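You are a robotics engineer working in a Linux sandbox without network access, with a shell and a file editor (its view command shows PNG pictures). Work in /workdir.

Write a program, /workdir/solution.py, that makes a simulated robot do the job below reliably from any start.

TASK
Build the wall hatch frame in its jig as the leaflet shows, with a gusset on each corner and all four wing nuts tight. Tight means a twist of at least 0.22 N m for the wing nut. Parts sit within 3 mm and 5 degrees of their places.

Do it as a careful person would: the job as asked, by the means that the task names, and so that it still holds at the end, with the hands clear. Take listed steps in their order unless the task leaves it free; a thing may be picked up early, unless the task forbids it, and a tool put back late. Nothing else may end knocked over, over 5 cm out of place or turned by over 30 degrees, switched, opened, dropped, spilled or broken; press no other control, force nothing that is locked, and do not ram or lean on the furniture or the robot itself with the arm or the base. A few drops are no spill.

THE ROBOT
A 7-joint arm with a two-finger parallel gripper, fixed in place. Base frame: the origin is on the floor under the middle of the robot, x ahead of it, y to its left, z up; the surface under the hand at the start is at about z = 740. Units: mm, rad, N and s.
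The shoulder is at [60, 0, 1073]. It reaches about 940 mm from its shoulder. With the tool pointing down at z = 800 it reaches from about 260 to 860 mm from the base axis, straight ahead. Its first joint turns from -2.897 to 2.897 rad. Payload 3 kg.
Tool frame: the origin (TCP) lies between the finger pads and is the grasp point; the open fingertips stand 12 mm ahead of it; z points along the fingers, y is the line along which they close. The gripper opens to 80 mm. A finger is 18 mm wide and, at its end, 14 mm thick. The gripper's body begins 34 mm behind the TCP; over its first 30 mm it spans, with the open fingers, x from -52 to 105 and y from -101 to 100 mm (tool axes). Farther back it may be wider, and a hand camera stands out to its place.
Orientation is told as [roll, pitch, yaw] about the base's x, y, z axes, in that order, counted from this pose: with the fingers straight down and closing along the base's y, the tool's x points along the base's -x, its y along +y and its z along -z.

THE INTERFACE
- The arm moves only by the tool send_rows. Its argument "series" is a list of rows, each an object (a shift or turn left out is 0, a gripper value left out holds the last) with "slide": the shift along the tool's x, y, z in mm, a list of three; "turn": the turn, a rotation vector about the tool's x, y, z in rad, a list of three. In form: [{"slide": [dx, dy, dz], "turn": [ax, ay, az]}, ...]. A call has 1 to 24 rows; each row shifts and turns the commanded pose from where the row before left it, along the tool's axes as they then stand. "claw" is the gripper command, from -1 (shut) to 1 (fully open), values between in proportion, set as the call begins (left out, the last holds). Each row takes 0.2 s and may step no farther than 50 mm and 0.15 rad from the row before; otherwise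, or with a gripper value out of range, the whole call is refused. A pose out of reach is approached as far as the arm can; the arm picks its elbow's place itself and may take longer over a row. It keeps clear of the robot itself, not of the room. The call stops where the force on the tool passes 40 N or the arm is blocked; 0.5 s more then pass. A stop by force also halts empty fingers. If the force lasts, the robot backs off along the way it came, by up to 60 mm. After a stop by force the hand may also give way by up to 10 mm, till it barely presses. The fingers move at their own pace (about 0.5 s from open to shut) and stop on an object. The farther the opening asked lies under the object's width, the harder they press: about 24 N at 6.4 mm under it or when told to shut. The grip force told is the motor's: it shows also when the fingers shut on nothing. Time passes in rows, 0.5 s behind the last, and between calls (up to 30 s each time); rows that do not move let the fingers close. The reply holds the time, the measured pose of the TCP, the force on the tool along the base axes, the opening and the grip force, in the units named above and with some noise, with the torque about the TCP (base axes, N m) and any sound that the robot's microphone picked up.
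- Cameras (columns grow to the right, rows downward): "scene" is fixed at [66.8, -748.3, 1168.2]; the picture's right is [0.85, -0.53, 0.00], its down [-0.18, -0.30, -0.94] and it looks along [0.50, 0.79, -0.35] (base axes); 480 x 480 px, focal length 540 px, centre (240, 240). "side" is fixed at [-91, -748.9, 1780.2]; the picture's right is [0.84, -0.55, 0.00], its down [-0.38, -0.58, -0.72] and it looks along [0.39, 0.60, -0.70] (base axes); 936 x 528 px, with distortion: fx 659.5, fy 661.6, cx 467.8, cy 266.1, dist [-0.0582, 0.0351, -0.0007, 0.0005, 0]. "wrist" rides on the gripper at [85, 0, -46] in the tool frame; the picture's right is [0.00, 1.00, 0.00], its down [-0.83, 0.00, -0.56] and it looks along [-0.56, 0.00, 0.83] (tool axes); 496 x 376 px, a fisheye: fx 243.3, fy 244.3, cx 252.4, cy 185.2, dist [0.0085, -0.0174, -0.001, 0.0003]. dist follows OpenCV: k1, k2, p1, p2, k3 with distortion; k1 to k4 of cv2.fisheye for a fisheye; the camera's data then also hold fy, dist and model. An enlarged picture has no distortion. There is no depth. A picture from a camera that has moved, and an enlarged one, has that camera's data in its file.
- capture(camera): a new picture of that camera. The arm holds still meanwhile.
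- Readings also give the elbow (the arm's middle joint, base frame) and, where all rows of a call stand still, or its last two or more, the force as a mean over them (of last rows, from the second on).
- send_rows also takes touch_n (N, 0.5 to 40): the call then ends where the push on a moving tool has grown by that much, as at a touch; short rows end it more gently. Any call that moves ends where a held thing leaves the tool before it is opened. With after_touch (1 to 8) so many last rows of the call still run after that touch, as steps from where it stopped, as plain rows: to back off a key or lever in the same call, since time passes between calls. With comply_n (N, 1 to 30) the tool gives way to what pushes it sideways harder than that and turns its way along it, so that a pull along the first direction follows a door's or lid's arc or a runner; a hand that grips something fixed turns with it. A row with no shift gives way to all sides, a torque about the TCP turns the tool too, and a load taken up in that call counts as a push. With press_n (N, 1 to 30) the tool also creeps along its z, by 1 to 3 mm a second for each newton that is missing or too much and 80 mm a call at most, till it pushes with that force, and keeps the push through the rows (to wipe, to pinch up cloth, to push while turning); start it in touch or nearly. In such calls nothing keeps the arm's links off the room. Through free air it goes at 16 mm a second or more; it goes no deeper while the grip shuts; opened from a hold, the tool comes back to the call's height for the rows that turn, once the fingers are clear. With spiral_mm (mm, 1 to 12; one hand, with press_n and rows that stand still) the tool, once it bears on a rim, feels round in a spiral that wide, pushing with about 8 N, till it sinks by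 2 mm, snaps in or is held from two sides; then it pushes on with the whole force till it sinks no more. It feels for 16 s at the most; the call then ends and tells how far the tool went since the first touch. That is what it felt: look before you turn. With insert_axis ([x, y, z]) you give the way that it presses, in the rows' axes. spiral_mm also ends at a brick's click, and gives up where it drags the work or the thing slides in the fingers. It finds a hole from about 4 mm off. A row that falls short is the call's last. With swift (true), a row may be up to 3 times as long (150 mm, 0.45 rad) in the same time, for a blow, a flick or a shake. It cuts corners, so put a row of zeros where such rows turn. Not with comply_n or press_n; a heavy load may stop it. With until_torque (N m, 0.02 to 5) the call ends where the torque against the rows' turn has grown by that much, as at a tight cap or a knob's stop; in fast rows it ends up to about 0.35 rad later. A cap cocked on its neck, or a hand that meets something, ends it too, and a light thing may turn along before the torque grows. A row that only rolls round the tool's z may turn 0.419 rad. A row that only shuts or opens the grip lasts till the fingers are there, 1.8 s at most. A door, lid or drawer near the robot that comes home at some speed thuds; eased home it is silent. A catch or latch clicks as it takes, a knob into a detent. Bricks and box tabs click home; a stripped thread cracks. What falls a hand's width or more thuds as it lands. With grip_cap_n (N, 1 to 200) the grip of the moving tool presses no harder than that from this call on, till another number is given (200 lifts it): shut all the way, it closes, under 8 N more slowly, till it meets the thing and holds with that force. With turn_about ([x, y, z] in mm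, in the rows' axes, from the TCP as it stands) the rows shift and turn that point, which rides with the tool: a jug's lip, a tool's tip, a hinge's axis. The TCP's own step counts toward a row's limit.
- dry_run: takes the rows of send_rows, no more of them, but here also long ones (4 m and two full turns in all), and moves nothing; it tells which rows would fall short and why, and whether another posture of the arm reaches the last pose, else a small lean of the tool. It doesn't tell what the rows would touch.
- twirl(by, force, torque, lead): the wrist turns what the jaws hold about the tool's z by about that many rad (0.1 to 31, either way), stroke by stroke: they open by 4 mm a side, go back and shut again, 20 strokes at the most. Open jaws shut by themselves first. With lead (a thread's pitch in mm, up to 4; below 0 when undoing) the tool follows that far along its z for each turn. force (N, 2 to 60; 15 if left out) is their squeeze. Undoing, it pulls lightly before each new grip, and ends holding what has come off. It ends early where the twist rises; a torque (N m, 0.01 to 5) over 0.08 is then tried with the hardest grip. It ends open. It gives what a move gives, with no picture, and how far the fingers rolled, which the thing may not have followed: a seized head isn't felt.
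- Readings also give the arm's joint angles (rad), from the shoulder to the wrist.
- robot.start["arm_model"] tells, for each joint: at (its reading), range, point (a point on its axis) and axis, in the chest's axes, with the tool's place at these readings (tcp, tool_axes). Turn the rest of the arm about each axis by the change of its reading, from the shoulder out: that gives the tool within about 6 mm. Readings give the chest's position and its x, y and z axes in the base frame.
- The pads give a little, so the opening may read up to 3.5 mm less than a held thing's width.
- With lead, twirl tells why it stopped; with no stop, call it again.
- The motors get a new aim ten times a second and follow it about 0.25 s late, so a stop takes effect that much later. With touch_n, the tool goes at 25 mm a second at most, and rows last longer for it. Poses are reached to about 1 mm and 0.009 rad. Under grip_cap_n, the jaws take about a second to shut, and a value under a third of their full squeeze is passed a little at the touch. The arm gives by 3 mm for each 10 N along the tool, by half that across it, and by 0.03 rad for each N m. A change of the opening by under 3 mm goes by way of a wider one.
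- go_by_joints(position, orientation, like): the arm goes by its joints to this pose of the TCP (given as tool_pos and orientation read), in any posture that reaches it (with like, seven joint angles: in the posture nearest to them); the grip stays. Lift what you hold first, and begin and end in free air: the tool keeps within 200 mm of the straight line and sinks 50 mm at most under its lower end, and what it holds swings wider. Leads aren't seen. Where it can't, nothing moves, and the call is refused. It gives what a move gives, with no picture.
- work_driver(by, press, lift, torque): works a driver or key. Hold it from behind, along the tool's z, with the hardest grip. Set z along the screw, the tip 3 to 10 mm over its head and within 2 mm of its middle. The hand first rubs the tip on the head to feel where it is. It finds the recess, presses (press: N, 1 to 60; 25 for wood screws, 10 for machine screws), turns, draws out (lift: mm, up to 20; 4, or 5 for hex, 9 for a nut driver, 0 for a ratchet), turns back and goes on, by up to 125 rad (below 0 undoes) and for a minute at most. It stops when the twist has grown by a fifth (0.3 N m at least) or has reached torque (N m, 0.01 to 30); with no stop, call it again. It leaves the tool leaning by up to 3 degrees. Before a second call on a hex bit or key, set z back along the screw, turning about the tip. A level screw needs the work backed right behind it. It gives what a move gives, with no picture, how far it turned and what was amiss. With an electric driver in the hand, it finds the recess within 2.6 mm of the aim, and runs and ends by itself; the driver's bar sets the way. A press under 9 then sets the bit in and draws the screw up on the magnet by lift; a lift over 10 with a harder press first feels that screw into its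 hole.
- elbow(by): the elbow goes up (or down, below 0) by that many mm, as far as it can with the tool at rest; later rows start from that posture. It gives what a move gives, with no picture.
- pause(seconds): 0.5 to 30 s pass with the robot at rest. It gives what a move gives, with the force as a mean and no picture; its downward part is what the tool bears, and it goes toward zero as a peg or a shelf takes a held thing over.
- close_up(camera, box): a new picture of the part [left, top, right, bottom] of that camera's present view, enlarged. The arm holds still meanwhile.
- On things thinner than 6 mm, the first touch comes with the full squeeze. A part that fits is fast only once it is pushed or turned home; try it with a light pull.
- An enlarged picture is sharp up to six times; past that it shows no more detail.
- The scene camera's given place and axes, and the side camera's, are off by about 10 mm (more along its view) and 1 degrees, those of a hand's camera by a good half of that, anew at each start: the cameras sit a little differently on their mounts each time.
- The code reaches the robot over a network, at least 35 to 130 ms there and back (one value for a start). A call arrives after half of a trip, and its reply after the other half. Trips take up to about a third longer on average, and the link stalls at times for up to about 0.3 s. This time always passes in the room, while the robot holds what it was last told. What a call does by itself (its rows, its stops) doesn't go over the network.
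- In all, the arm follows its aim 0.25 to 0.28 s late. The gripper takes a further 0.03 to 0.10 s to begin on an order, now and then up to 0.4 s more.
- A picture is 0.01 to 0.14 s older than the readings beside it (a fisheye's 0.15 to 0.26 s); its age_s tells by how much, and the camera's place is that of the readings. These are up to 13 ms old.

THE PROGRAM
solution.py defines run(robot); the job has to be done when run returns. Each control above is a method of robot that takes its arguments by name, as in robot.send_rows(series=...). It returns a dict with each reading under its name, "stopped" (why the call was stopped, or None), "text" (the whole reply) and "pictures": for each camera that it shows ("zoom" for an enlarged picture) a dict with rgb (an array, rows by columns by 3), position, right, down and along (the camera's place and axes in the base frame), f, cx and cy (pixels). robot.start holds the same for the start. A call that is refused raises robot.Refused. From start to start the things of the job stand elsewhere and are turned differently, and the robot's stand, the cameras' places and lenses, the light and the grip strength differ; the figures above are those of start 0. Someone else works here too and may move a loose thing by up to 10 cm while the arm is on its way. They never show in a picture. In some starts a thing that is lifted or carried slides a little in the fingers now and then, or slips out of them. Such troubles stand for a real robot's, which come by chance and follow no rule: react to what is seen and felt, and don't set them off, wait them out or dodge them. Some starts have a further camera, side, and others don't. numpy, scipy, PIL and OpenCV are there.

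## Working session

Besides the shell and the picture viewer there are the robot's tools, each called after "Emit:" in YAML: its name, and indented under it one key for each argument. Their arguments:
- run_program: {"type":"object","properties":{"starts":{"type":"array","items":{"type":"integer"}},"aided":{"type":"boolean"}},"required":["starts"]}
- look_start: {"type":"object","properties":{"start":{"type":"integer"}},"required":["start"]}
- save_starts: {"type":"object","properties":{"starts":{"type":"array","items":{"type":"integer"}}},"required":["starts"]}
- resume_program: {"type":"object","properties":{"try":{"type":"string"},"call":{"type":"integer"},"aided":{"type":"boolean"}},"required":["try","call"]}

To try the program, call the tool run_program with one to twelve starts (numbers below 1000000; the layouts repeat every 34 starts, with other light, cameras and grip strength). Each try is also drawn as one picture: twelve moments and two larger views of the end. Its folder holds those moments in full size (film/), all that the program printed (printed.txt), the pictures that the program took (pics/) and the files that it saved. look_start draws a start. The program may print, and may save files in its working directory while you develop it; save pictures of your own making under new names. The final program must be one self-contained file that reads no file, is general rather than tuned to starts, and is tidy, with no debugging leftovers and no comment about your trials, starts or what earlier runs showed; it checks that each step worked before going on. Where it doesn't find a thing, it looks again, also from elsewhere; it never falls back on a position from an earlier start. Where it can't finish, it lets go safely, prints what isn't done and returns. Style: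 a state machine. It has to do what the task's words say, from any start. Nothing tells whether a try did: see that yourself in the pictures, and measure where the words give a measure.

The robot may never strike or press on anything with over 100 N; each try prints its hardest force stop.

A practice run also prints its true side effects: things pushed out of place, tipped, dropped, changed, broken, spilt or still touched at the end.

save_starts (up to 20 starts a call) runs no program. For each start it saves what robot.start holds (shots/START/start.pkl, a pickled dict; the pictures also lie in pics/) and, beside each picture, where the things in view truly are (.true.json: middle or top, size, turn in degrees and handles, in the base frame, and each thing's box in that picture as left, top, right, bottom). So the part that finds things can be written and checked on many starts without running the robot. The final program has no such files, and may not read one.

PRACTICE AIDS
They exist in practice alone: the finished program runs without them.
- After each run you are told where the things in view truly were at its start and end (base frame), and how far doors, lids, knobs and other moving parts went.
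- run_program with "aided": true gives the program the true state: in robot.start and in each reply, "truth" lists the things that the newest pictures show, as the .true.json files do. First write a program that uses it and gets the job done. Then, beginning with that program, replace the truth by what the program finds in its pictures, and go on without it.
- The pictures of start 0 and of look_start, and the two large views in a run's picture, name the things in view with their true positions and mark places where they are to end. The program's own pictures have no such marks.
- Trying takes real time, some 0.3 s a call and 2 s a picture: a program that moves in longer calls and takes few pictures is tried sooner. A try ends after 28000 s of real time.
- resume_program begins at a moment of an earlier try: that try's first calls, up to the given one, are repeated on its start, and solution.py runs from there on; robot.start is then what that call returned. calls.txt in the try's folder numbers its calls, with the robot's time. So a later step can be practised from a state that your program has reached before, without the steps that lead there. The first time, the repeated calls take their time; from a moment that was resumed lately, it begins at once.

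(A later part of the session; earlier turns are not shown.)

```bash
cd /workdir/dev; cat src/10_base.py src/40_arm.py src/25_hand.py src/32_parts.py
```

```text
"""Builds the wall hatch frame in its jig.  Lengths are in mm, angles in rad; poses are 4 x 4 matrices."""
import copy
import itertools
import operator
from itertools import islice

import cv2
import numpy as np
from numpy.linalg import inv, norm
from scipy.spatial.transform import Rotation

PI = np.pi
UP = np.array([0., 0., 1.])
SIGNS = (-1, 1)
first, second = operator.itemgetter(0), operator.itemgetter(1)


# ---------------------------------------------------------------- poses

def pose(at=(0, 0, 0), turn=(0, 0, 0)):
    T = np.eye(4)
    T[:3, :3] = Rotation.from_rotvec(turn).as_matrix()
    T[:3, 3] = at
    return T


def flat(x, y, z, yaw=0.):
    return pose((x, y, z), (0, 0, yaw))


def carry(T, points):
    return np.asarray(points, float) @ T[:3, :3].T + T[:3, 3]


def shifted(T, by):
    return pose(by) @ T


def turn_of(T):
    return Rotation.from_matrix(T[:3, :3]).as_rotvec()


def yaw_of(T):
    return np.arctan2(T[1, 0], T[0, 0])


def roll_of(T):
    return np.arctan2(T[2, 1], T[2, 2])


def wrap(angle, period=2 * PI):
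    return (angle + period / 2) % period - period / 2


def unit(v):
    return v / (norm(v, axis=-1, keepdims=True) + 1e-12)


FINGERS_DOWN = np.diag([-1., 1., -1., 1.])


def tool_pose(at, yaw, pitch=0., roll=0.):
    T = pose(at)
    T[:3, :3] = Rotation.from_euler('xyz', [roll, pitch, yaw]).as_matrix()
    return T @ FINGERS_DOWN


def tool_angles(T):
    """Yaw, pitch and roll of a tool pose."""
    return Rotation.from_matrix((T @ FINGERS_DOWN)[:3, :3]).as_euler('xyz')[::-1]


def robust_step(J, r, weight, scale, sigma, offset=0.):
    """Least-squares step that cancels the residuals r; those far beyond `scale` count little.
    The unknowns, now at `offset`, are expected within `sigma` of zero."""
    prior = 1 / np.square(sigma)
    x = np.zeros(J.shape[1])
    for _ in range(5):
        w = weight / (1 + ((r + J @ x) / scale) ** 2)
        x = -np.linalg.solve(J.T @ (J * w[:, None]) + np.diag(prior), J.T @ (w * r) + prior * offset)
    return x


# ---------------------------------------------------------------- boxes: rows are three axes, centre, half sizes

def boxes(*spans):
    """Boxes from spans (x0, x1, y0, y1, z0, z1)."""
    B = np.array(spans, float).reshape(-1, 3, 2)
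    return np.concatenate([np.tile(np.eye(3), (len(B), 1, 1)), B.mean(2)[:, None], np.ptp(B, axis=2)[:, None] / 2], 1)


def moved(T, B):
    out = B.copy()
    out[:, :4] = B[:, :4] @ T[:3, :3].T
    out[:, 3] += T[:3, 3]
    return out


def corners(B):
    signs = np.array(list(itertools.product(SIGNS, repeat=3)))
    return (B[:, None, 3] + (signs * B[:, None, 4]) @ B[:, :3]).reshape(-1, 3)


def gap(A, B, far=40.):
    """Least distance between two sets of boxes by separating axes, up to `far`; below zero they overlap."""
    apart = A[:, None, 3] - B[None, :, 3]
    near = (abs(np.einsum('abj,bij->abi', apart, B[:, :3])) - B[None, :, 4]).max(2) - norm(A[:, None, 4], axis=2) < far
    i, j = np.nonzero(near)
    if not len(i):
        return far
    a, b = A[i], B[j]
    cross = np.cross(a[:, :3, None], b[:, None, :3] + 1e-6 * np.array([1, 2, 3])).reshape(-1, 9, 3)
    axes = np.concatenate([a[:, :3], b[:, :3], unit(cross)], 1)
    spans = sum(abs(axes @ c[:, :3].transpose(0, 2, 1)) @ c[:, 4, :, None] for c in (a, b))
    return min(far, (abs(axes @ apart[i, j, :, None]) - spans).max(1).min())


def hidden(B, eye, points):
    """Which of the points the boxes hide from the eye."""
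    if not len(B) or not len(points):
        return np.zeros(len(points), bool)
    length = norm(eye - points, axis=1, keepdims=True)
    axes = B[:, :3].reshape(-1, 3).T
    way = ((eye - points) / length @ axes).reshape(len(points), -1, 3)
    way[abs(way) < 1e-9] = 1e-9
    middle = ((B[:, :3] @ B[:, 3, :, None])[..., 0] - (points @ axes).reshape(way.shape)) / way
    half = B[:, 4] / abs(way)
    return (np.minimum((middle + half).min(2), length) - np.maximum((middle - half).max(2), 1.5) > 0.6).any(1)


# ---------------------------------------------------------------- the arm

SHOULDER = np.array([60., 0., 1073.])
UPPER_ARM, FOREARM, FOREARM_BEND, WRIST_OFFSET, WRIST_TO_TCP = 326.6, 392.8, 0.2116, 88., 207.
FOREARM_BODY = boxes((-45, 45, -55, 105, -230, 45), (-22, 22, 105, 126, -40, 22))        # it bulges to the left
ROLL_MIDDLE, ROLL_HALF_RANGE = 0.785, 2.86             # of the tool's yaw, counted from the way the arm points


def bearing(point):
    return np.arctan2(point[1] - SHOULDER[1], point[0] - SHOULDER[0])


def wrist_yaw(T):
    """The tool's yaw, unwound so that the last joint stays within its range."""
    middle = bearing(T[:3, 3]) + ROLL_MIDDLE
    return middle + wrap(tool_angles(T)[0] - middle)


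def posture(T):
    """The wrist's place, the forearm's direction and the way from the wrist to the last joint, with the elbow up."""
    hub, z = T[:3, 3] - WRIST_TO_TCP * T[:3, 2] - SHOULDER, T[:3, 2]
    out = unit(hub * (1, 1, 0))
    offset = unit(out - z * (out @ z))
    for _ in range(4):
        wrist = hub - WRIST_OFFSET * offset
        stretch, ahead = norm(wrist), unit(wrist * (1, 1, 0))
        cosine = (FOREARM ** 2 + stretch ** 2 - UPPER_ARM ** 2) / (2 * FOREARM * stretch)
        slope = np.arcsin(wrist[2] / stretch) - np.arccos(min(cosine, 1)) - FOREARM_BEND
        forearm = ahead * np.cos(slope) + UP * np.sin(slope)
        offset = unit(forearm - z * (forearm @ z))
    return SHOULDER + wrist, forearm, offset


def strain(T):
    """How hard the tool pose is to reach: 0 if easy, 1 or more if not at all."""
    wrist, forearm, offset = posture(T)
    stretch, out = norm(wrist - SHOULDER), unit((wrist + WRIST_OFFSET * offset - SHOULDER) * (1, 1, 0))
    bend = np.arccos(forearm @ T[:3, 2]) * np.sign(offset @ out - 0.3)
    roll = abs(wrap(np.arctan2(-offset @ T[:3, 1], -offset @ T[:3, 0]) - ROLL_MIDDLE))
    return max(0, (stretch - 690) / 23, (250 - stretch) / 35, (0.2 - bend) / 0.15, (roll - ROLL_HALF_RANGE + 0.5) / 0.3)


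def forearm_boxes(T):
    """The forearm at this tool pose.  The arm picks its own elbow, so it may be some 20 mm elsewhere."""
    wrist, forearm, offset = posture(T)
    left, link = np.cross(offset, T[:3, 2]), pose(wrist)
    link[:3, :3] = np.c_[np.cross(left, forearm), left, forearm]
    return moved(link, FOREARM_BODY)


class Setback(Exception):
    """A step has not worked."""


STILL = {'slide': [0, 0, 0], 'turn': [0, 0, 0]}


class Arm:
    def __init__(self, robot):
        self.robot = robot
        self.loaded = False                  # whether the fingers should have something between them
        self.read(robot.start)
        self.mount = told_mount(robot.start['pictures']['wrist'], self.pose)

    def read(self, reply):
        self.pose = tool_pose(reply['tool_pos'], *reply['orientation'][::-1])
        self.force, self.torque = np.array(reply.get('mean force', reply['contact_force'])), np.array(reply['wrist_torque'])
        self.width = reply['width']
        if self.loaded and self.width < 1:
            self.loaded = False
            raise Setback('the part has slipped out of the fingers')
        return reply['stopped']

    def rows(self, rows, **options):
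        """Sends the rows; gives why they were stopped, or None."""
        for i in range(0, len(rows), 24):
            try:
                stopped = self.read(self.robot.send_rows(series=rows[i:i + 24], **options))
            except self.robot.Refused as refusal:
                raise Setback(f'a move was refused: {refusal}') from None
            if stopped:
                return stopped

    def move(self, *goals, step=45., **options):
        """Straight from goal to goal, easing in and out of each."""
        path = [self.pose]
        for goal in goals:
            path += between(path[-1], goal, step)
        return self.rows([row(inv(a) @ b) for a, b in zip(path, path[1:])] + [STILL] * 2, **options)

    def settle(self, goal, within, lever=30., tries=9):
        """Moves toward the goal till a point `lever` from the TCP is that near on the level."""
        for attempt in range(tries):
            miss, turn = (goal - self.pose)[:3, 3], turn_of(goal @ inv(self.pose))
            if norm(miss[:2]) + lever * abs(turn[2]) < within * (1 + attempt / tries) and abs(miss[2]) < 1 and norm(turn) < 0.015:
                break
            share = 0.7 if attempt else 1
            self.move(pose(self.pose[:3, 3] + share * miss, share * turn) @ shifted(self.pose, -self.pose[:3, 3]), step=20)

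    def lower(self, z, **options):
        """Straight down or up to that height."""
        return self.move(shifted(self.pose, UP * (z - self.pose[2, 3])), **options)

    def rise(self, by):
        """Comes to rest and goes straight up."""
        self.rows([STILL] * 2)
        self.lower(self.pose[2, 3] + by, step=20)

    def wiggle(self, over, middle, radius, yaw, push):
        """Presses down over that pose while the point `middle` goes twice round a circle and swings by the yaw."""
        level = shifted(over, UP * (self.pose - over)[2, 3])
        goals = [pose(middle + radius * np.array([np.cos(t), np.sin(t), 0]), UP * yaw * np.sin(t / 2)) @ shifted(level, -middle)
                 for t in np.arange(12) * PI / 3]
        self.move(*goals, level, press_n=float(push), insert_axis=(-UP @ self.pose[:3, :3]).tolist())

    def roll(self, by, step=0.4, **options):
        """Turns about the tool's z, once the fingers have done what they are told."""
        return self.rows([STILL] * 2 * ('claw' in options) + roll_rows(by, step) + [STILL] * 3, **options)

    def shut(self):
        self.rows([STILL] * 3, claw=-1)

    def open(self, width):
        self.loaded = False
        self.rows([STILL] * 3, claw=claw_for(width))

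    def look(self, half=135, at=None):
        """An enlarged picture of the hand camera, round its middle or round a point."""
        picture = self.robot.start['pictures']['wrist']
        middle = np.array([picture['cx'], picture['cy']])
        if at is not None:
            way = unit(carry(inv(self.pose @ self.mount), at))
            middle += picture['f'] * np.arccos(way[2]) * unit(way[:2])
        middle = np.clip(middle, half, np.array(picture['rgb'].shape[1::-1]) - half - (0, max(0, min(20, 376 - 2 * half))))
        box = [int(round(v)) for v in (*(middle - half), *(middle + half))]
        return View(self.robot.close_up(camera='wrist', box=box)['pictures']['zoom'], self.pose, self.width, self.mount)


def claw_for(width):
    return float(np.clip(width / 40 - 1, -1, 1))


def row(T):
    return {'slide': T[:3, 3].tolist(), 'turn': turn_of(T).tolist()}


def roll_rows(by, step):
    n = int(abs(by) / step) + 1
    return [{'turn': [0, 0, float(by / n)]}] * n


def between(A, B, step):
    """Tool poses that lead from A to B, with half steps at both ends."""
    a, b = (np.r_[T[:3, 3], wrist_yaw(T), tool_angles(T)[1:]] for T in (A, B))
    n = int(max(norm(b[:3] - a[:3]) / step, (abs(b[3] - a[3]) + norm(b[4:] - a[4:])) / 0.14)) + 1
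    shares = np.r_[np.arange(0.5, n), n] / n if n > 1 else [1]
    return [tool_pose(v[:3], *v[3:]) for v in (a + (b - a) * share for share in shares)]


def looking_at(point, distance, yaw, tilt, mount):
    """The tool pose whose camera looks at the point, tilted from straight down toward the yaw."""
    T = tool_pose((0, 0, 0), yaw, np.arccos(mount[2, 2]) - tilt)
    camera = T @ mount
    return shifted(T, point - distance * camera[:3, 2] - camera[:3, 3])


def finger_boxes(width):
    """The fingers in the tool frame; they grow thicker toward the hand."""
    steps = (9, 14, -6, 12), (9, 18, -12, -6), (10.5, 22, -18, -12), (10.5, 26, -34, -18)
    return boxes(*[(-x, x, *sorted((s * width / 2, s * (width / 2 + thick))), z0, z1)
                   for s in SIGNS for x, thick, z0, z1 in steps])


HAND_BODY = boxes((-22, 22, -93, 93, -42, -34), (-32, 32, -101, 101, -100, -40), (-53, -28, -35, 35, -100, -45),
                  (28, 111, -18, 18, -100, -38), (-60, 60, -60, 60, -290, -100))
PALM = boxes((-22, 22, -93, 93, -42, -34), (-32, 32, -101, 101, -100, -42))          # what the hand camera sees of it


# ---------------------------------------------------------------- the parts, and how to find them

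class Kind:
    """A kind of part.  Its tint is log red/green and log green/blue, less those of the plate.  The first box
    of its bulk is its body; `falls` are the rolls about its length at which it can lie toppled."""

    def __init__(self, name, count, shape, tint, spread, period, bulk, falls=()):
        self.name, self.count, self.shape, self.period, self.bulk, self.falls = name, count, shape, period, bulk, falls
        self.tint, self.spread = np.float32(tint), np.float32(spread)
        self.inside = corners(shape.solid * np.array([1, 1, 1, 1, 0.5])[:, None])
        self.radius = norm(shape.edges[:, :2], axis=1).max()
        self.body = corners(bulk[:1])

    def rest(self, roll):
        """Its pose when it lies on the level along x, rolled so far, with its underside turned toward -y."""
        T = pose(turn=(-abs(roll), 0, 0)) @ flat(0, 0, 0, PI * (roll > 0))
        P = carry(T, self.body)
        return shifted(T, (0, -P[:, 1].mean(), -P[:, 2].min())) if roll else np.eye(4)

    def nearest_rest(self, T):
        rolls = [s * roll for roll in (0, *self.falls) for s in SIGNS]
        return self.rest(min(rolls, key=lambda roll: abs(roll - roll_of(T))))

    def section(self, rest):
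        """The width and height of its body at such a rest."""
        return np.ptp(carry(rest, self.body), axis=0)[1:]


BAR = (-100, 100, -HALF, HALF, 0, TALL)
ON_SIDE, ON_OTHER_SIDE, ON_TOP, ON_WINGS = -PI / 2, PI / 2, PI, -2.1
RAIL = Kind('rail', 2, rail_shape(), (0.11, 0.31), (0.07, 0.12), PI,
            boxes((-140, 140, -HALF, HALF, 0, TALL), *[(s * x - 4, s * x + 4, -4, 4, 0, z) for s in SIGNS
                                                      for x, z in ((END_X, BOLT_TOP), (DOWEL_X, 46))]), [ON_SIDE])
END_STUD = Kind('end stud', 2, stud_shape([(-GROOVE_Y, 1), (GROOVE_Y, 1)], (-RAIL_Y, RAIL_Y)),
                (0.35, 0.54), (0.13, 0.15), 2 * PI, boxes(BAR), [ON_SIDE, ON_OTHER_SIDE, ON_TOP])
INNER_STUD = Kind('inner stud', 2, stud_shape([(-GROOVE_Y, 1), (GROOVE_Y, 1), (0, -1)]),
                  (0.10, 0.29), (0.07, 0.12), 2 * PI, boxes(BAR), [ON_SIDE, ON_OTHER_SIDE, ON_TOP])
BLOCK = Kind('block', 5, Shape().block((-38.5, 38.5, -HALF, HALF, 0, 26)), (0.62, 0.31), (0.17, 0.15), PI,
             boxes((-38.5, 38.5, -HALF, HALF, 0, 26)), [ON_SIDE])
GUSSET = Kind('gusset', 4, gusset_shape(), (0.24, 0.26), (0.08, 0.12), 2 * PI, gusset_shape().solid)
NUT = Kind('wing nut', 4, nut_shape(), (0.04, 0.08), (0.06, 0.09), PI,
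           boxes((-6.8, 6.8, -6.8, 6.8, 0, 9), (-16.5, 16.5, -1.5, 1.5, 4, 18)), [ON_SIDE, ON_WINGS])
KINDS = RAIL, END_STUD, INNER_STUD, BLOCK, GUSSET, NUT            # in the leaflet's order
TURNED_OVER = {BLOCK: pose(26 * UP, (PI, 0, 0)), GUSSET: pose(GUSSET_THICK * UP, PI * unit(np.array([1, 1, 0])))}     # look the same
LEAFLET_LEAN = pose(turn=(-0.463, 0, 0))
LEAFLET = Kind('leaflet', 1, Shape(12).prism(carry(LEAFLET_LEAN, [(-210, 0, 0), (210, 0, 0), (210, 0, 297), (-210, 0, 297)]),
                                             (0, 1, 0), 0).fill((-210, 210, 0, 8, -1, 1)),
               (0.02, 0.04), (0.06, 0.1), 2 * PI, moved(LEAFLET_LEAN, boxes((-213, 213, -1, 30, 0, 300))))


def tint_of(colours):
    return np.log(colours) @ np.float32([[1, 0], [-1, 1], [0, -1]])


def likeness(kind, tints):
    return np.exp(-np.square((tints - kind.tint) / kind.spread).sum(-1))


def tint_share(kind, T, views, others, white):
    """How much of the part, if it is at T, shows its colour."""
    P, shares = carry(T, kind.inside), [np.zeros(1)]
    for view in views:
        shown = view.shows(P) & ~hidden(others, view.eye, P)
        shares.append(likeness(kind, tint_of(view.sample(view.pixels(P[None]))[0]) - white)[shown])
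    return np.concatenate(shares).mean()


def plan_maps(kind, views, points, white):
    """The views laid over each other on a level grid: its edges by doubled direction, and where the colour fits."""
    total, weights = np.zeros((*points.shape[:2], 3), np.float32), 0.05
    for view in views:
        colours = view.sample(view.pixels(points))
        weight = view.shows(points) * np.square(unit(view.eye - points)[..., 2:3].clip(0))[..., 0] ** 2
        dy, dx = np.gradient(np.log(colours), axis=(0, 1))
        edges = np.stack([(dx * dx - dy * dy).sum(2), (2 * dx * dy).sum(2)], -1)
        edges /= (dx * dx + dy * dy).sum(2, keepdims=True) + 0.004
        total += weight[..., None] * np.dstack([edges, likeness(kind, tint_of(colours) - white)])
        weights = weights + weight
    return (total / weights[..., None]).astype(np.float32)


def plan_template(kind, T, level, cell):
    """What plan_maps should show, at that level, of a part at T."""
    n = int(kind.radius / cell) + 6
    P, along, _ = kind.shape.outline(carry(inv(T), UP * 1e4))
    P, along = carry(T, P), along @ T[:3, :3].T
    keep = (abs(P[:, 2] - level) < 2.1) & (abs(along[:, 2]) < 0.2)
    (i, j), doubled = np.round(P[keep, :2] / cell).astype(int).T + n, 2 * np.arctan2(along[keep, 0], -along[keep, 1])
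    template = np.zeros((2 * n + 1, 2 * n + 1, 3), np.float32)
    np.add.at(template[..., :2], (j, i), np.c_[np.cos(doubled), np.sin(doubled)] / len(i))
    face = np.zeros(template.shape[:2], np.uint8)
    for box in moved(T, kind.shape.solid):
        points = corners(box[None])
        if points[:, 2].min() < level:
            cv2.fillConvexPoly(face, cv2.convexHull(np.round((points[:, :2] / cell + n) * 4).astype(np.int32)), 1, shift=2)
    around = cv2.dilate(face, np.ones((9, 9), np.uint8)) - cv2.dilate(face, np.ones((3, 3), np.uint8))
    template[..., 2] = 0.5 * (face / face.sum() - around / around.sum())
    return template


def candidates(kind, rest, views, frame, span, white, yaws=None):
    """Poses of a part that rests as `rest` on the frame's level, within its span (x0, x1, y0, y1): the likeliest first."""
    upright = rest[2, 2] > 0.9
    by_hub = kind is NUT and upright                    # a nut is told by its round hub, and its turn found after
    level = 8.5 if kind is NUT else carry(rest, corners(kind.shape.solid))[:, 2].max()
    cell, margin = 1. if kind is NUT else 2., kind.radius + 12
    xs, ys = np.arange(span[0] - margin, span[1] + margin, cell), np.arange(span[2] - margin, span[3] + margin, cell)
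    maps = plan_maps(kind, views, carry(frame, np.stack(np.meshgrid(xs, ys, [level]), -1)[:, :, 0]), white)
    if yaws is None:
        period = kind.period if upright else 2 * PI
        yaws = np.linspace(0, period, int(period * kind.radius / 3.5), endpoint=False)
    best, best_yaw = -9., 0.
    for yaw in yaws[:1] if by_hub else yaws:
        template = plan_template(kind, flat(0, 0, 0, yaw) @ rest, level, cell)
        score = cv2.matchTemplate(maps, template, cv2.TM_CCORR)
        best, best_yaw = np.maximum(best, score), np.where(score > best, yaw, best_yaw)
    rows, columns = np.nonzero(best == cv2.dilate(best, np.ones((9, 9), np.uint8)))
    n = len(template) // 2
    for j, i in sorted(zip(rows, columns), key=lambda at: -best[at]):
        T = frame @ flat(xs[i + n], ys[j + n], 0, best_yaw[j, i]) @ rest
        if by_hub:
            T = max((T @ flat(0, 0, 0, yaw) for yaw in yaws), key=lambda T: fit(kind.shape, T, views, reaches=[1.5])[1])
        yield T


def rate(kind, T, views, others, white, **options):
    """The pose fitted to the views, and its merit: the share of edges that fit, less if the colour is wrong."""
    T, share = fit(kind.shape, T, views, others, **options)
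    return T, share * min(1, tint_share(kind, T, views, others, white) / 0.25)


def plate_tint(views, jig):
    P = carry(jig, np.stack(np.meshgrid(*[np.arange(-60, 61, 20)] * 2, [0]), -1).reshape(-1, 3))
    return np.median(np.vstack([tint_of(view.sample(view.pixels(P[None]))[0])[view.shows(P)] for view in views]), 0)


def find_leaflet(views, bench, white):
    found = []
    for T in islice(candidates(LEAFLET, np.eye(4), views, bench, (-300, 300, 125, 350), white, np.arange(-0.5, 0.5, 0.015)), 3):
        found += [fit(LEAFLET.shape, T @ flat(dx, 0, 0), views, reaches=(8, 5, 3, 2)) for dx in (-12, 0, 12)]
    return max(found, key=lambda f: f[1])
```

```bash
cd /workdir/dev; cat lg.sh sm.py; ls ../runs | tail -30; ./lg.sh 026_start6 | grep -n -B6 -A3 "stopped on its way" | cut -c1-260 | head -80
```

```text
#!/bin/bash
# compact log of the newest (or named) run
d=${1:-$(ls /workdir/runs | tail -1)}
sed -E 's/ q3 [-0-9.]+//; s/ t[0-9]+ / /; s/ n=[0-9]+//; s/  +/ /g; s/share //' /workdir/runs/$d/log.txt
"""sm.py RUNPREFIX [all]: a line a part (only odd ones unless all)"""
import sys,re,glob
for d in sorted(glob.glob(f'/workdir/runs/{sys.argv[1]}*')):
    L=open(d+'/log.txt').read().split('\n'); print(d.split('/')[-1]); out=[]; st=''
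    for l in L:
        m=re.match(r'(\d+): (\w+) @(\d+) ?(.*)',l)
        if m:
            st=m[2]
            if st=='approach':
                g=re.match(r'(.*?) \[(\S+) (\S+) .*?-> \[(\S+) (\S+) .*\] (\w+) grip.* (w\S+) .*cost (\S+)',m[4])
                out.append([f' {m[1]}@{m[3]} {g[1][:5]} ({float(g[2]):.0f},{float(g[3]):.0f})>({float(g[4]):.0f},{float(g[5]):.0f}) c{g[8]}{" "+g[7] if g[6]!="fit" else ""} ',''])
            elif st not in ('choose','survey','find_jig'): out[-1][1]+=dict(grasp='g',bring='b',aim='a',enter='e',press='p',release='r',set_down='S',start_thread='n',tighten='t',next_nut='',finish='',stop='',inspect='',push_home='',tip_up='T').get(st,f' {st}{m[1]} ')
            continue
        if not out: continue
        if l.startswith('PRINT') or 'REFUSED' in l: out[-1][1]+=' !'+l[6:50]+' '
        if l.startswith('   stray') or 'INJECTED' in l: out[-1][1]+=' {'+re.sub(r' views.*','',l.strip())+'} '
        if re.match(r'  \d+  press_n',l) and st!='start_thread': out[-1][1]+='~'
        if 'sound' in l or 'thud' in l or 'crack' in l: out[-1][1]+='<snd>'
        m=re.match(r'   (fit .*?) view (\d+) share (\S+) moved \[(.*?)\] \[(.*?)\]',l); h=re.match(r'   hand (\S+) moved \[(.*?)\] \[(.*?)\] view (\d+)',l)
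        if h: m=[0,'fit hand',h[4],h[1],h[2],h[3]]
        if m and (h or st not in ('aim','inspect')):
            v=[float(x) for x in m[4].split()]; w=[float(x) for x in m[5].split()]; big=max(map(abs,v))
            if float(m[3])<.65 or big>(1.2 if h else 2) or (max(map(abs,w))>.04 and 'wing' not in m[1]): out[-1][1]+=f'[{m[1][4:8]} v{m[2]} {m[3]} {v[0]:.1f},{v[1]:.1f},{v[2]:.1f}'+(f' r{max(w,key=abs):.2f}' if max(map(abs,w))>.02 else '')+']'
    for a,b in out:
        if len(sys.argv)>2 or not re.fullmatch(r'gb(S|a(e~?)+pr|ant+)',b): print(a+b)
019_start1
020_start1
021_start1
022_start0
022_start1
022_start2
022_start3
022_start4
022_start5
022_start6
022_start7
023_start6
024_start6
025_start1
025_start2
025_start3
025_start5
025_start6
025_start7
025_start8
025_start9
026_start0
026_start10
026_start12
026_start13
026_start14
026_start15
026_start16
026_start4
026_start6
140- 110 [-129.0 -.3 88.9] o[-.002 .003 -1.567] F[-.0 .1 .3] M[-.02 .01 .03] w27.5 
141- fit end stud view 111 0.84 moved [-.73 .71 .00] [-.000 -.000 .003] at [-129.79 .73 .00] -1.568
142-35: choose @111 
143-36: approach @111 end stud [-381.0 -17.8 -12.0] -> [-330.0 -20.0 -12.0] PARK grip [10.5 .0 31.9] w19 [.00 .00 -.25 .00 .00] open 35 cost 2.1
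144- 112 claw=-0.125 [-330.7 -13.5 90.2] o[-.002 -.249 1.717] F[.1 -.3 -1.0] M[.04 .02 -.02] w34.8 
145- 113 claw=-0.125 [-361.4 -14.4 88.0] o[-.002 -.252 1.655] F[-.5 .5 -.8] M[.00 .00 .02] w34.8 row 6: the arm was blocked (forearm on something outside) {'the forearm leant on something, up to 41 N': '', 'hardest press of base, trunk or arm so far': '40 N', 
146:PRINT approach: the hand was stopped on its way
147-37: recover @113 
148- 114 [-361.4 -14.4 87.9] o[-.002 -.250 1.655] F[-.0 .1 -.0] M[-.01 .03 -.01] w34.8 {'hardest press of base, trunk or arm so far': '40 N', 'stops so far': 1}
149- 115 [-362.4 -14.1 137.4] o[-.002 -.250 1.655] F[-.1 .0 -.0] M[-.03 -.01 -.01] w34.8 {'hardest press of base, trunk or arm so far': '40 N', 'stops so far': 1}
--
160- 134 [-265.2 -125.9 295.1] o[.009 .429 2.070] F[-.3 .2 -.1] M[-.01 -.01 -.02] w79.7 {'hardest press of base, trunk or arm so far': '40 N', 'stops so far': 1}
161- stray end stud [-381 -18 7] y1.66 p-0.00 r-0.00 m0.74 flat v133
162- cpu 73
163-39: choose @135 
164-40: approach @135 end stud [-381.0 -18.0 -12.0] -> [-330.0 -20.0 -12.0] PARK grip [10.5 .0 31.9] w19 [.00 .00 -.25 .00 .00] open 35 cost 2.1
165- 136 claw=-0.125 [-365.5 -12.9 88.7] o[-.002 -.248 1.656] F[.4 -.1 -.9] M[.01 .06 .00] w35.2 row 14: the arm was blocked (forearm on something outside) {'the forearm leant on something, up to 42 N': '', 'hardest press of base, trunk or arm so far': '41 N',
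166:PRINT approach: the hand was stopped on its way
167-41: recover @136 
168- 137 [-365.7 -12.7 88.9] o[-.002 -.248 1.656] F[.4 .1 -.0] M[-.01 -.01 -.01] w35.2 {'hardest press of base, trunk or arm so far': '41 N', 'stops so far': 2}
169- 138 [-366.7 -15.1 138.7] o[-.002 -.248 1.655] F[-.3 .0 .2] M[-.03 .02 -.02] w35.2 {'hardest press of base, trunk or arm so far': '41 N', 'stops so far': 2}
--
180- 157 [-263.4 -127.9 294.5] o[-.003 .419 2.065] F[-.3 .0 -.0] M[-.02 .00 -.01] w79.8 {'hardest press of base, trunk or arm so far': '41 N', 'stops so far': 2}
181- stray end stud [-381 -18 7] y1.66 p0.00 r-0.01 m0.67 flat v156
182- cpu 69
183-43: choose @158 
184-44: approach @158 end stud [-381.0 -18.0 -12.0] -> [-330.0 -20.0 -12.0] PARK grip [10.5 .0 31.9] w19 [.00 .00 -.25 .00 .00] open 35 cost 2.1
185- 159 claw=-0.125 [-370.8 -9.5 88.0] o[-.009 -.244 1.663] F[.8 .8 -.7] M[.02 -.02 .01] w34.5 row 13: the arm was blocked (forearm on something outside) {'the forearm leant on something, up to 12 N': '', 'hardest press of base, trunk or arm so far': '41 N', 
186:PRINT approach: the hand was stopped on its way
187-45: recover @159 
188- 160 [-370.8 -9.6 87.9] o[-.009 -.244 1.665] F[-.1 .1 -.0] M[-.01 -.03 .00] w34.5 {'the forearm leant on something, up to 19 N': '', 'hardest press of base, trunk or arm so far': '41 N', 'stops so far': 3}
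189- 161 [-371.0 -9.6 93.3] o[-.007 -.244 1.663] F[-.2 .3 .7] M[.01 .01 .00] w34.5 row 3: the arm was blocked {'the forearm leant on something, up to 21 N': '', 'hardest press of base, trunk or arm so far': '41 N', 'stops so far': 4}
--
200- 180 [-261.8 -123.8 299.9] o[.007 .429 2.061] F[-.4 -.2 .1] M[.00 .02 .01] w79.9 {'hardest press of base, trunk or arm so far': '41 N', 'stops so far': 4}
201- stray end stud [-381 -18 8] y1.66 p0.01 r-0.01 m0.70 flat v179
202- cpu 68
203-47: choose @181 
204-48: approach @181 end stud [-380.7 -18.0 -12.0] -> [-330.0 -20.0 -12.0] PARK grip [10.5 .0 31.9] w19 [.00 .00 -.25 .00 .00] open 35 cost 2.1
205- 182 claw=-0.125 [-359.0 -17.2 86.5] o[-.007 -.248 1.665] F[.2 .5 .3] M[.00 -.02 -.01] w35.0 row 13: the arm was blocked (forearm on something outside) {'the forearm leant on something, up to 41 N': '', 'hardest press of base, trunk or arm so far': '41 N',
206:PRINT approach: the hand was stopped on its way
207-49: recover @182 
208- 183 [-359.1 -17.2 86.5] o[-.009 -.246 1.665] F[-.1 .0 -.1] M[.01 -.01 -.01] w35.0 {'hardest press of base, trunk or arm so far': '41 N', 'stops so far': 5}
209- 184 [-356.9 -17.4 136.8] o[-.009 -.246 1.665] F[-.4 -.1 .4] M[-.04 -.03 .03] w35.0 {'hardest press of base, trunk or arm so far': '41 N', 'stops so far': 5}
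--
220- 203 [-260.1 -130.9 298.2] o[.002 .419 2.060] F[-.7 -.1 .2] M[.00 .00 .00] w80.1 {'hardest press of base, trunk or arm so far': '41 N', 'stops so far': 5}
221- stray end stud [-381 -18 7] y1.66 p-0.00 r-0.01 m0.71 flat v202
222- cpu 68
223-51: choose @204 
224-52: approach @204 end stud [-381.0 -18.3 -12.0] -> [-330.0 -20.0 -12.0] PARK grip [10.5 .0 31.9] w19 [.00 .00 -.25 .00 .00] open 35 cost 2.1
225- 205 claw=-0.125 [-371.6 -10.4 85.2] o[-.008 -.244 1.660] F[-.7 .9 -.4] M[.01 .02 -.01] w35.3 row 13: the arm was blocked {'the forearm leant on something, up to 11 N': '', 'hardest press of base, trunk or arm so far': '41 N', 'stops so far': 6}
226:PRINT approach: the hand was stopped on its way
227-53: recover @205 
228- 206 [-371.6 -10.4 85.3] o[-.008 -.244 1.660] F[-.0 -.3 .2] M[.03 -.01 .01] w35.3 {'the forearm leant on something, up to 7 N': '', 'hardest press of base, trunk or arm so far': '41 N', 'stops so far': 6}
229- 207 [-370.6 -11.8 136.7] o[-.008 -.244 1.660] F[-.4 -.0 .7] M[-.02 -.02 -.01] w35.3 {'the forearm leant on something, up to 7 N': '', 'hardest press of base, trunk or arm so far': '41 N', 'stops so far': 6}
```

```bash
cd /workdir/dev; cat fk.py; cat d2.py; cat a8b.py | head -60; ls ../runs/026_start6 | head; ls ../runs/026_start6/film
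```

```text
from rv import *
def fk(am,q):
    """link frames (4x4, mapping the model's start configuration to q), chest axes + chest position"""
    T=pose((0,0,1073)); out=[]
    for p,a,q0,qq in zip(am['point'],am['axis'],am['at'],q):
        T=T@pose(p,np.array(a)*(qq-q0))@pose(-np.array(p)); out.append(T)
    return out
def pts(am,q):
    F=fk(am,q); return [carry(f,p) for f,p in zip(F,am['point'])]+[carry(F[-1],am['tcp'])], [f[:3,:3]@a for f,a in zip(F,am['axis'])]
if __name__=='__main__':
    R=Run('025_start6'); j=R.job(36); am=pickle.load(open('/workdir/shots/6/start.pkl','rb'))['arm_model']; L=inv(j.world.bench)
    for n,name,kw,r in R.d['calls']:
        if n in (123,124,143,145,164,183,202,221,240,259,280,284):
            P,A=pts(am,r['joint angles']); print(n,'elbow',carry(L,P[3]).round(),'wrist',carry(L,P[4]).round(),'ax5',(L[:3,:3]@A[4]).round(2),'ax6',(L[:3,:3]@A[5]).round(2),'j7',carry(L,P[6]).round(),'tcp',carry(L,P[7]).round())
from fk import *
am=pickle.load(open('/workdir/shots/6/start.pkl','rb'))['arm_model']
S=np.array([[0,55,0,50],[0,78,0,50],[0,50,-180,52],[0,0,-220,60]]+[[s*10,y,z,22] for s in(-1,1) for y,z in((80,-140),(85,-110),(90,-80),(95,-50))],float)
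rows=[]
for d in sorted(glob.glob('/workdir/runs/0[12][0-9]_*')):
    try: R=Run(d.split('/')[-1]); j=R.job(); L=inv(j.world.bench)
    except Exception as e: continue
    for n,name,kw,r in R.d['calls']:
        if 'tool_pos' not in r: continue
        T=tool_pose(r['tool_pos'],*r['orientation'][::-1])
        if carry(L,T[:3,3])[0]>-200: continue
        P,A=pts(am,r['joint angles']); link=pose(P[4]); link[:3,:3]=np.c_[np.cross(A[5],A[4]),A[5],A[4]]
        C=carry(L@link,S[:,:3]); i=np.argmin(C[:,0]-S[:,3]); x=C[i,0]-S[i,3]
        lean=[k[-5:] for k in r if 'leant' in k]
        if x<-435 or lean: rows.append((round(x),round(C[i,1]),round(C[i,2]),d[-10:],n,lean,'blocked' in (r['stopped'] or '')))
for r in sorted(rows)[:48]: print(*r)
from rv import *
L=pickle.load(open('layouts.pkl','rb'))
def desc(g):
    return f'w{g.width:.0f}'+(f'x{g.hold[0,3]:.0f}' if abs(g.hold[0,3])>15 else '')+''.join(f'{c}{v:.2f}'.replace('0.','.') for c,v in zip('LSR',g.manner[2:]) if abs(v)>.02)
def play(W):
    txt=''; at=W.jig@tool_pose((0,0,300),PI/2); ok=True
    for it in range(40):
        if not W.free_slots(): break
        p=next(filter(None,W.plans()),None)
        if p is None:
            kind=W.free_slots()[0].kind; part=W.loose(kind)[0]; l=inv(W.bench)@part.pose; slot=W.free_slots(kind)[0]; ok=False
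            txt+=f" XXX{kind.name[:3]}({l[0,3]:.0f},{l[1,3]:.0f},{np.degrees(yaw_of(l)):.0f},r{norm(part.pose[:2,3]-[60,0]):.0f},{len(W.takes(part))})"
            part.pose=W.jig@slot.poses[0]; part.slot=slot; slot.part=part; continue
        part=p.part; l=inv(W.bench)@part.pose; g=inv(W.bench)@p.goal; tool=part.pose@p.grip.tool
        if p.slot is None: txt+=f' P{part.kind.name[:3]}({l[0,3]:.0f},{l[1,3]:.0f})>({g[0,3]:.0f},{g[1,3]:.0f}){p.cost:.1f}{desc(p.grip)}'
        elif p.cost>6: txt+=f' {part.kind.name[:3]}{p.cost:.1f}{desc(p.grip)}'
        h=W.hover(tool); ob=W.obstacles(part)
        for tag,path in (('to',[at]+W.route(at,h,boxes(),None)[0]+[tool]),('from',[tool]+W.route(tool,shifted(p.goal@p.grip.hold,UP*20),moved(inv(p.grip.hold),part.kind.bulk),part)[0])):
            Ts=[T for a,b in zip(path,path[1:]) for T in between(a,b,20)]
            f=min(gap(forearm_boxes(T),ob) for T in Ts); hb=min(gap(moved(T,HAND_BODY),ob) for T in Ts); st=max(map(strain,Ts))
            if f<18 or hb<1:
                k=int(np.argmin([min(gap(moved(T,HAND_BODY),ob),gap(forearm_boxes(T),ob)-17) for T in Ts])); T=Ts[k]; o=int(np.argmin([gap(moved(T,HAND_BODY),b[None]) for b in ob])); B=inv(W.bench); print('  ',tag,part.kind.name,f'{f:.0f} {hb:.0f}',desc(p.grip),round(p.cost,1),'at',carry(B,T[:3,3]).round(),k,len(Ts),'obst',o,carry(B,ob[o,3]).round(),'path',[carry(B,U[:3,3]).round().tolist() for U in path])
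        at=shifted(p.goal@p.grip.hold,UP*60); part.pose=p.goal; part.in_reach=True
        if p.slot: part.slot=p.slot; p.slot.part=part
    return ok,txt
def world(s):
    d=L[s]; W=World(d['jig'],d['leaflet']); W.parts=[Part(KINDS[k],T) for k,T in d['parts']]; return W
if __name__=='__main__':
    for s in ([int(a) for a in sys.argv[1:]] or L):
        t=time.time(); play(world(s)); print(s,f'[{time.time()-t:.0f}s]',flush=True)
calls.txt
dev.pkl
film
film.png
log.txt
pics
printed.txt
solution.py
00_0s.png
01_99s.png
02_163s.png
03_405s.png
04_667s.png
05_1188s.png
06_1465s.png
07_2021s.png
08_2511s.png
09_3433s.png
10_4008s.png
11_4457s.png
```

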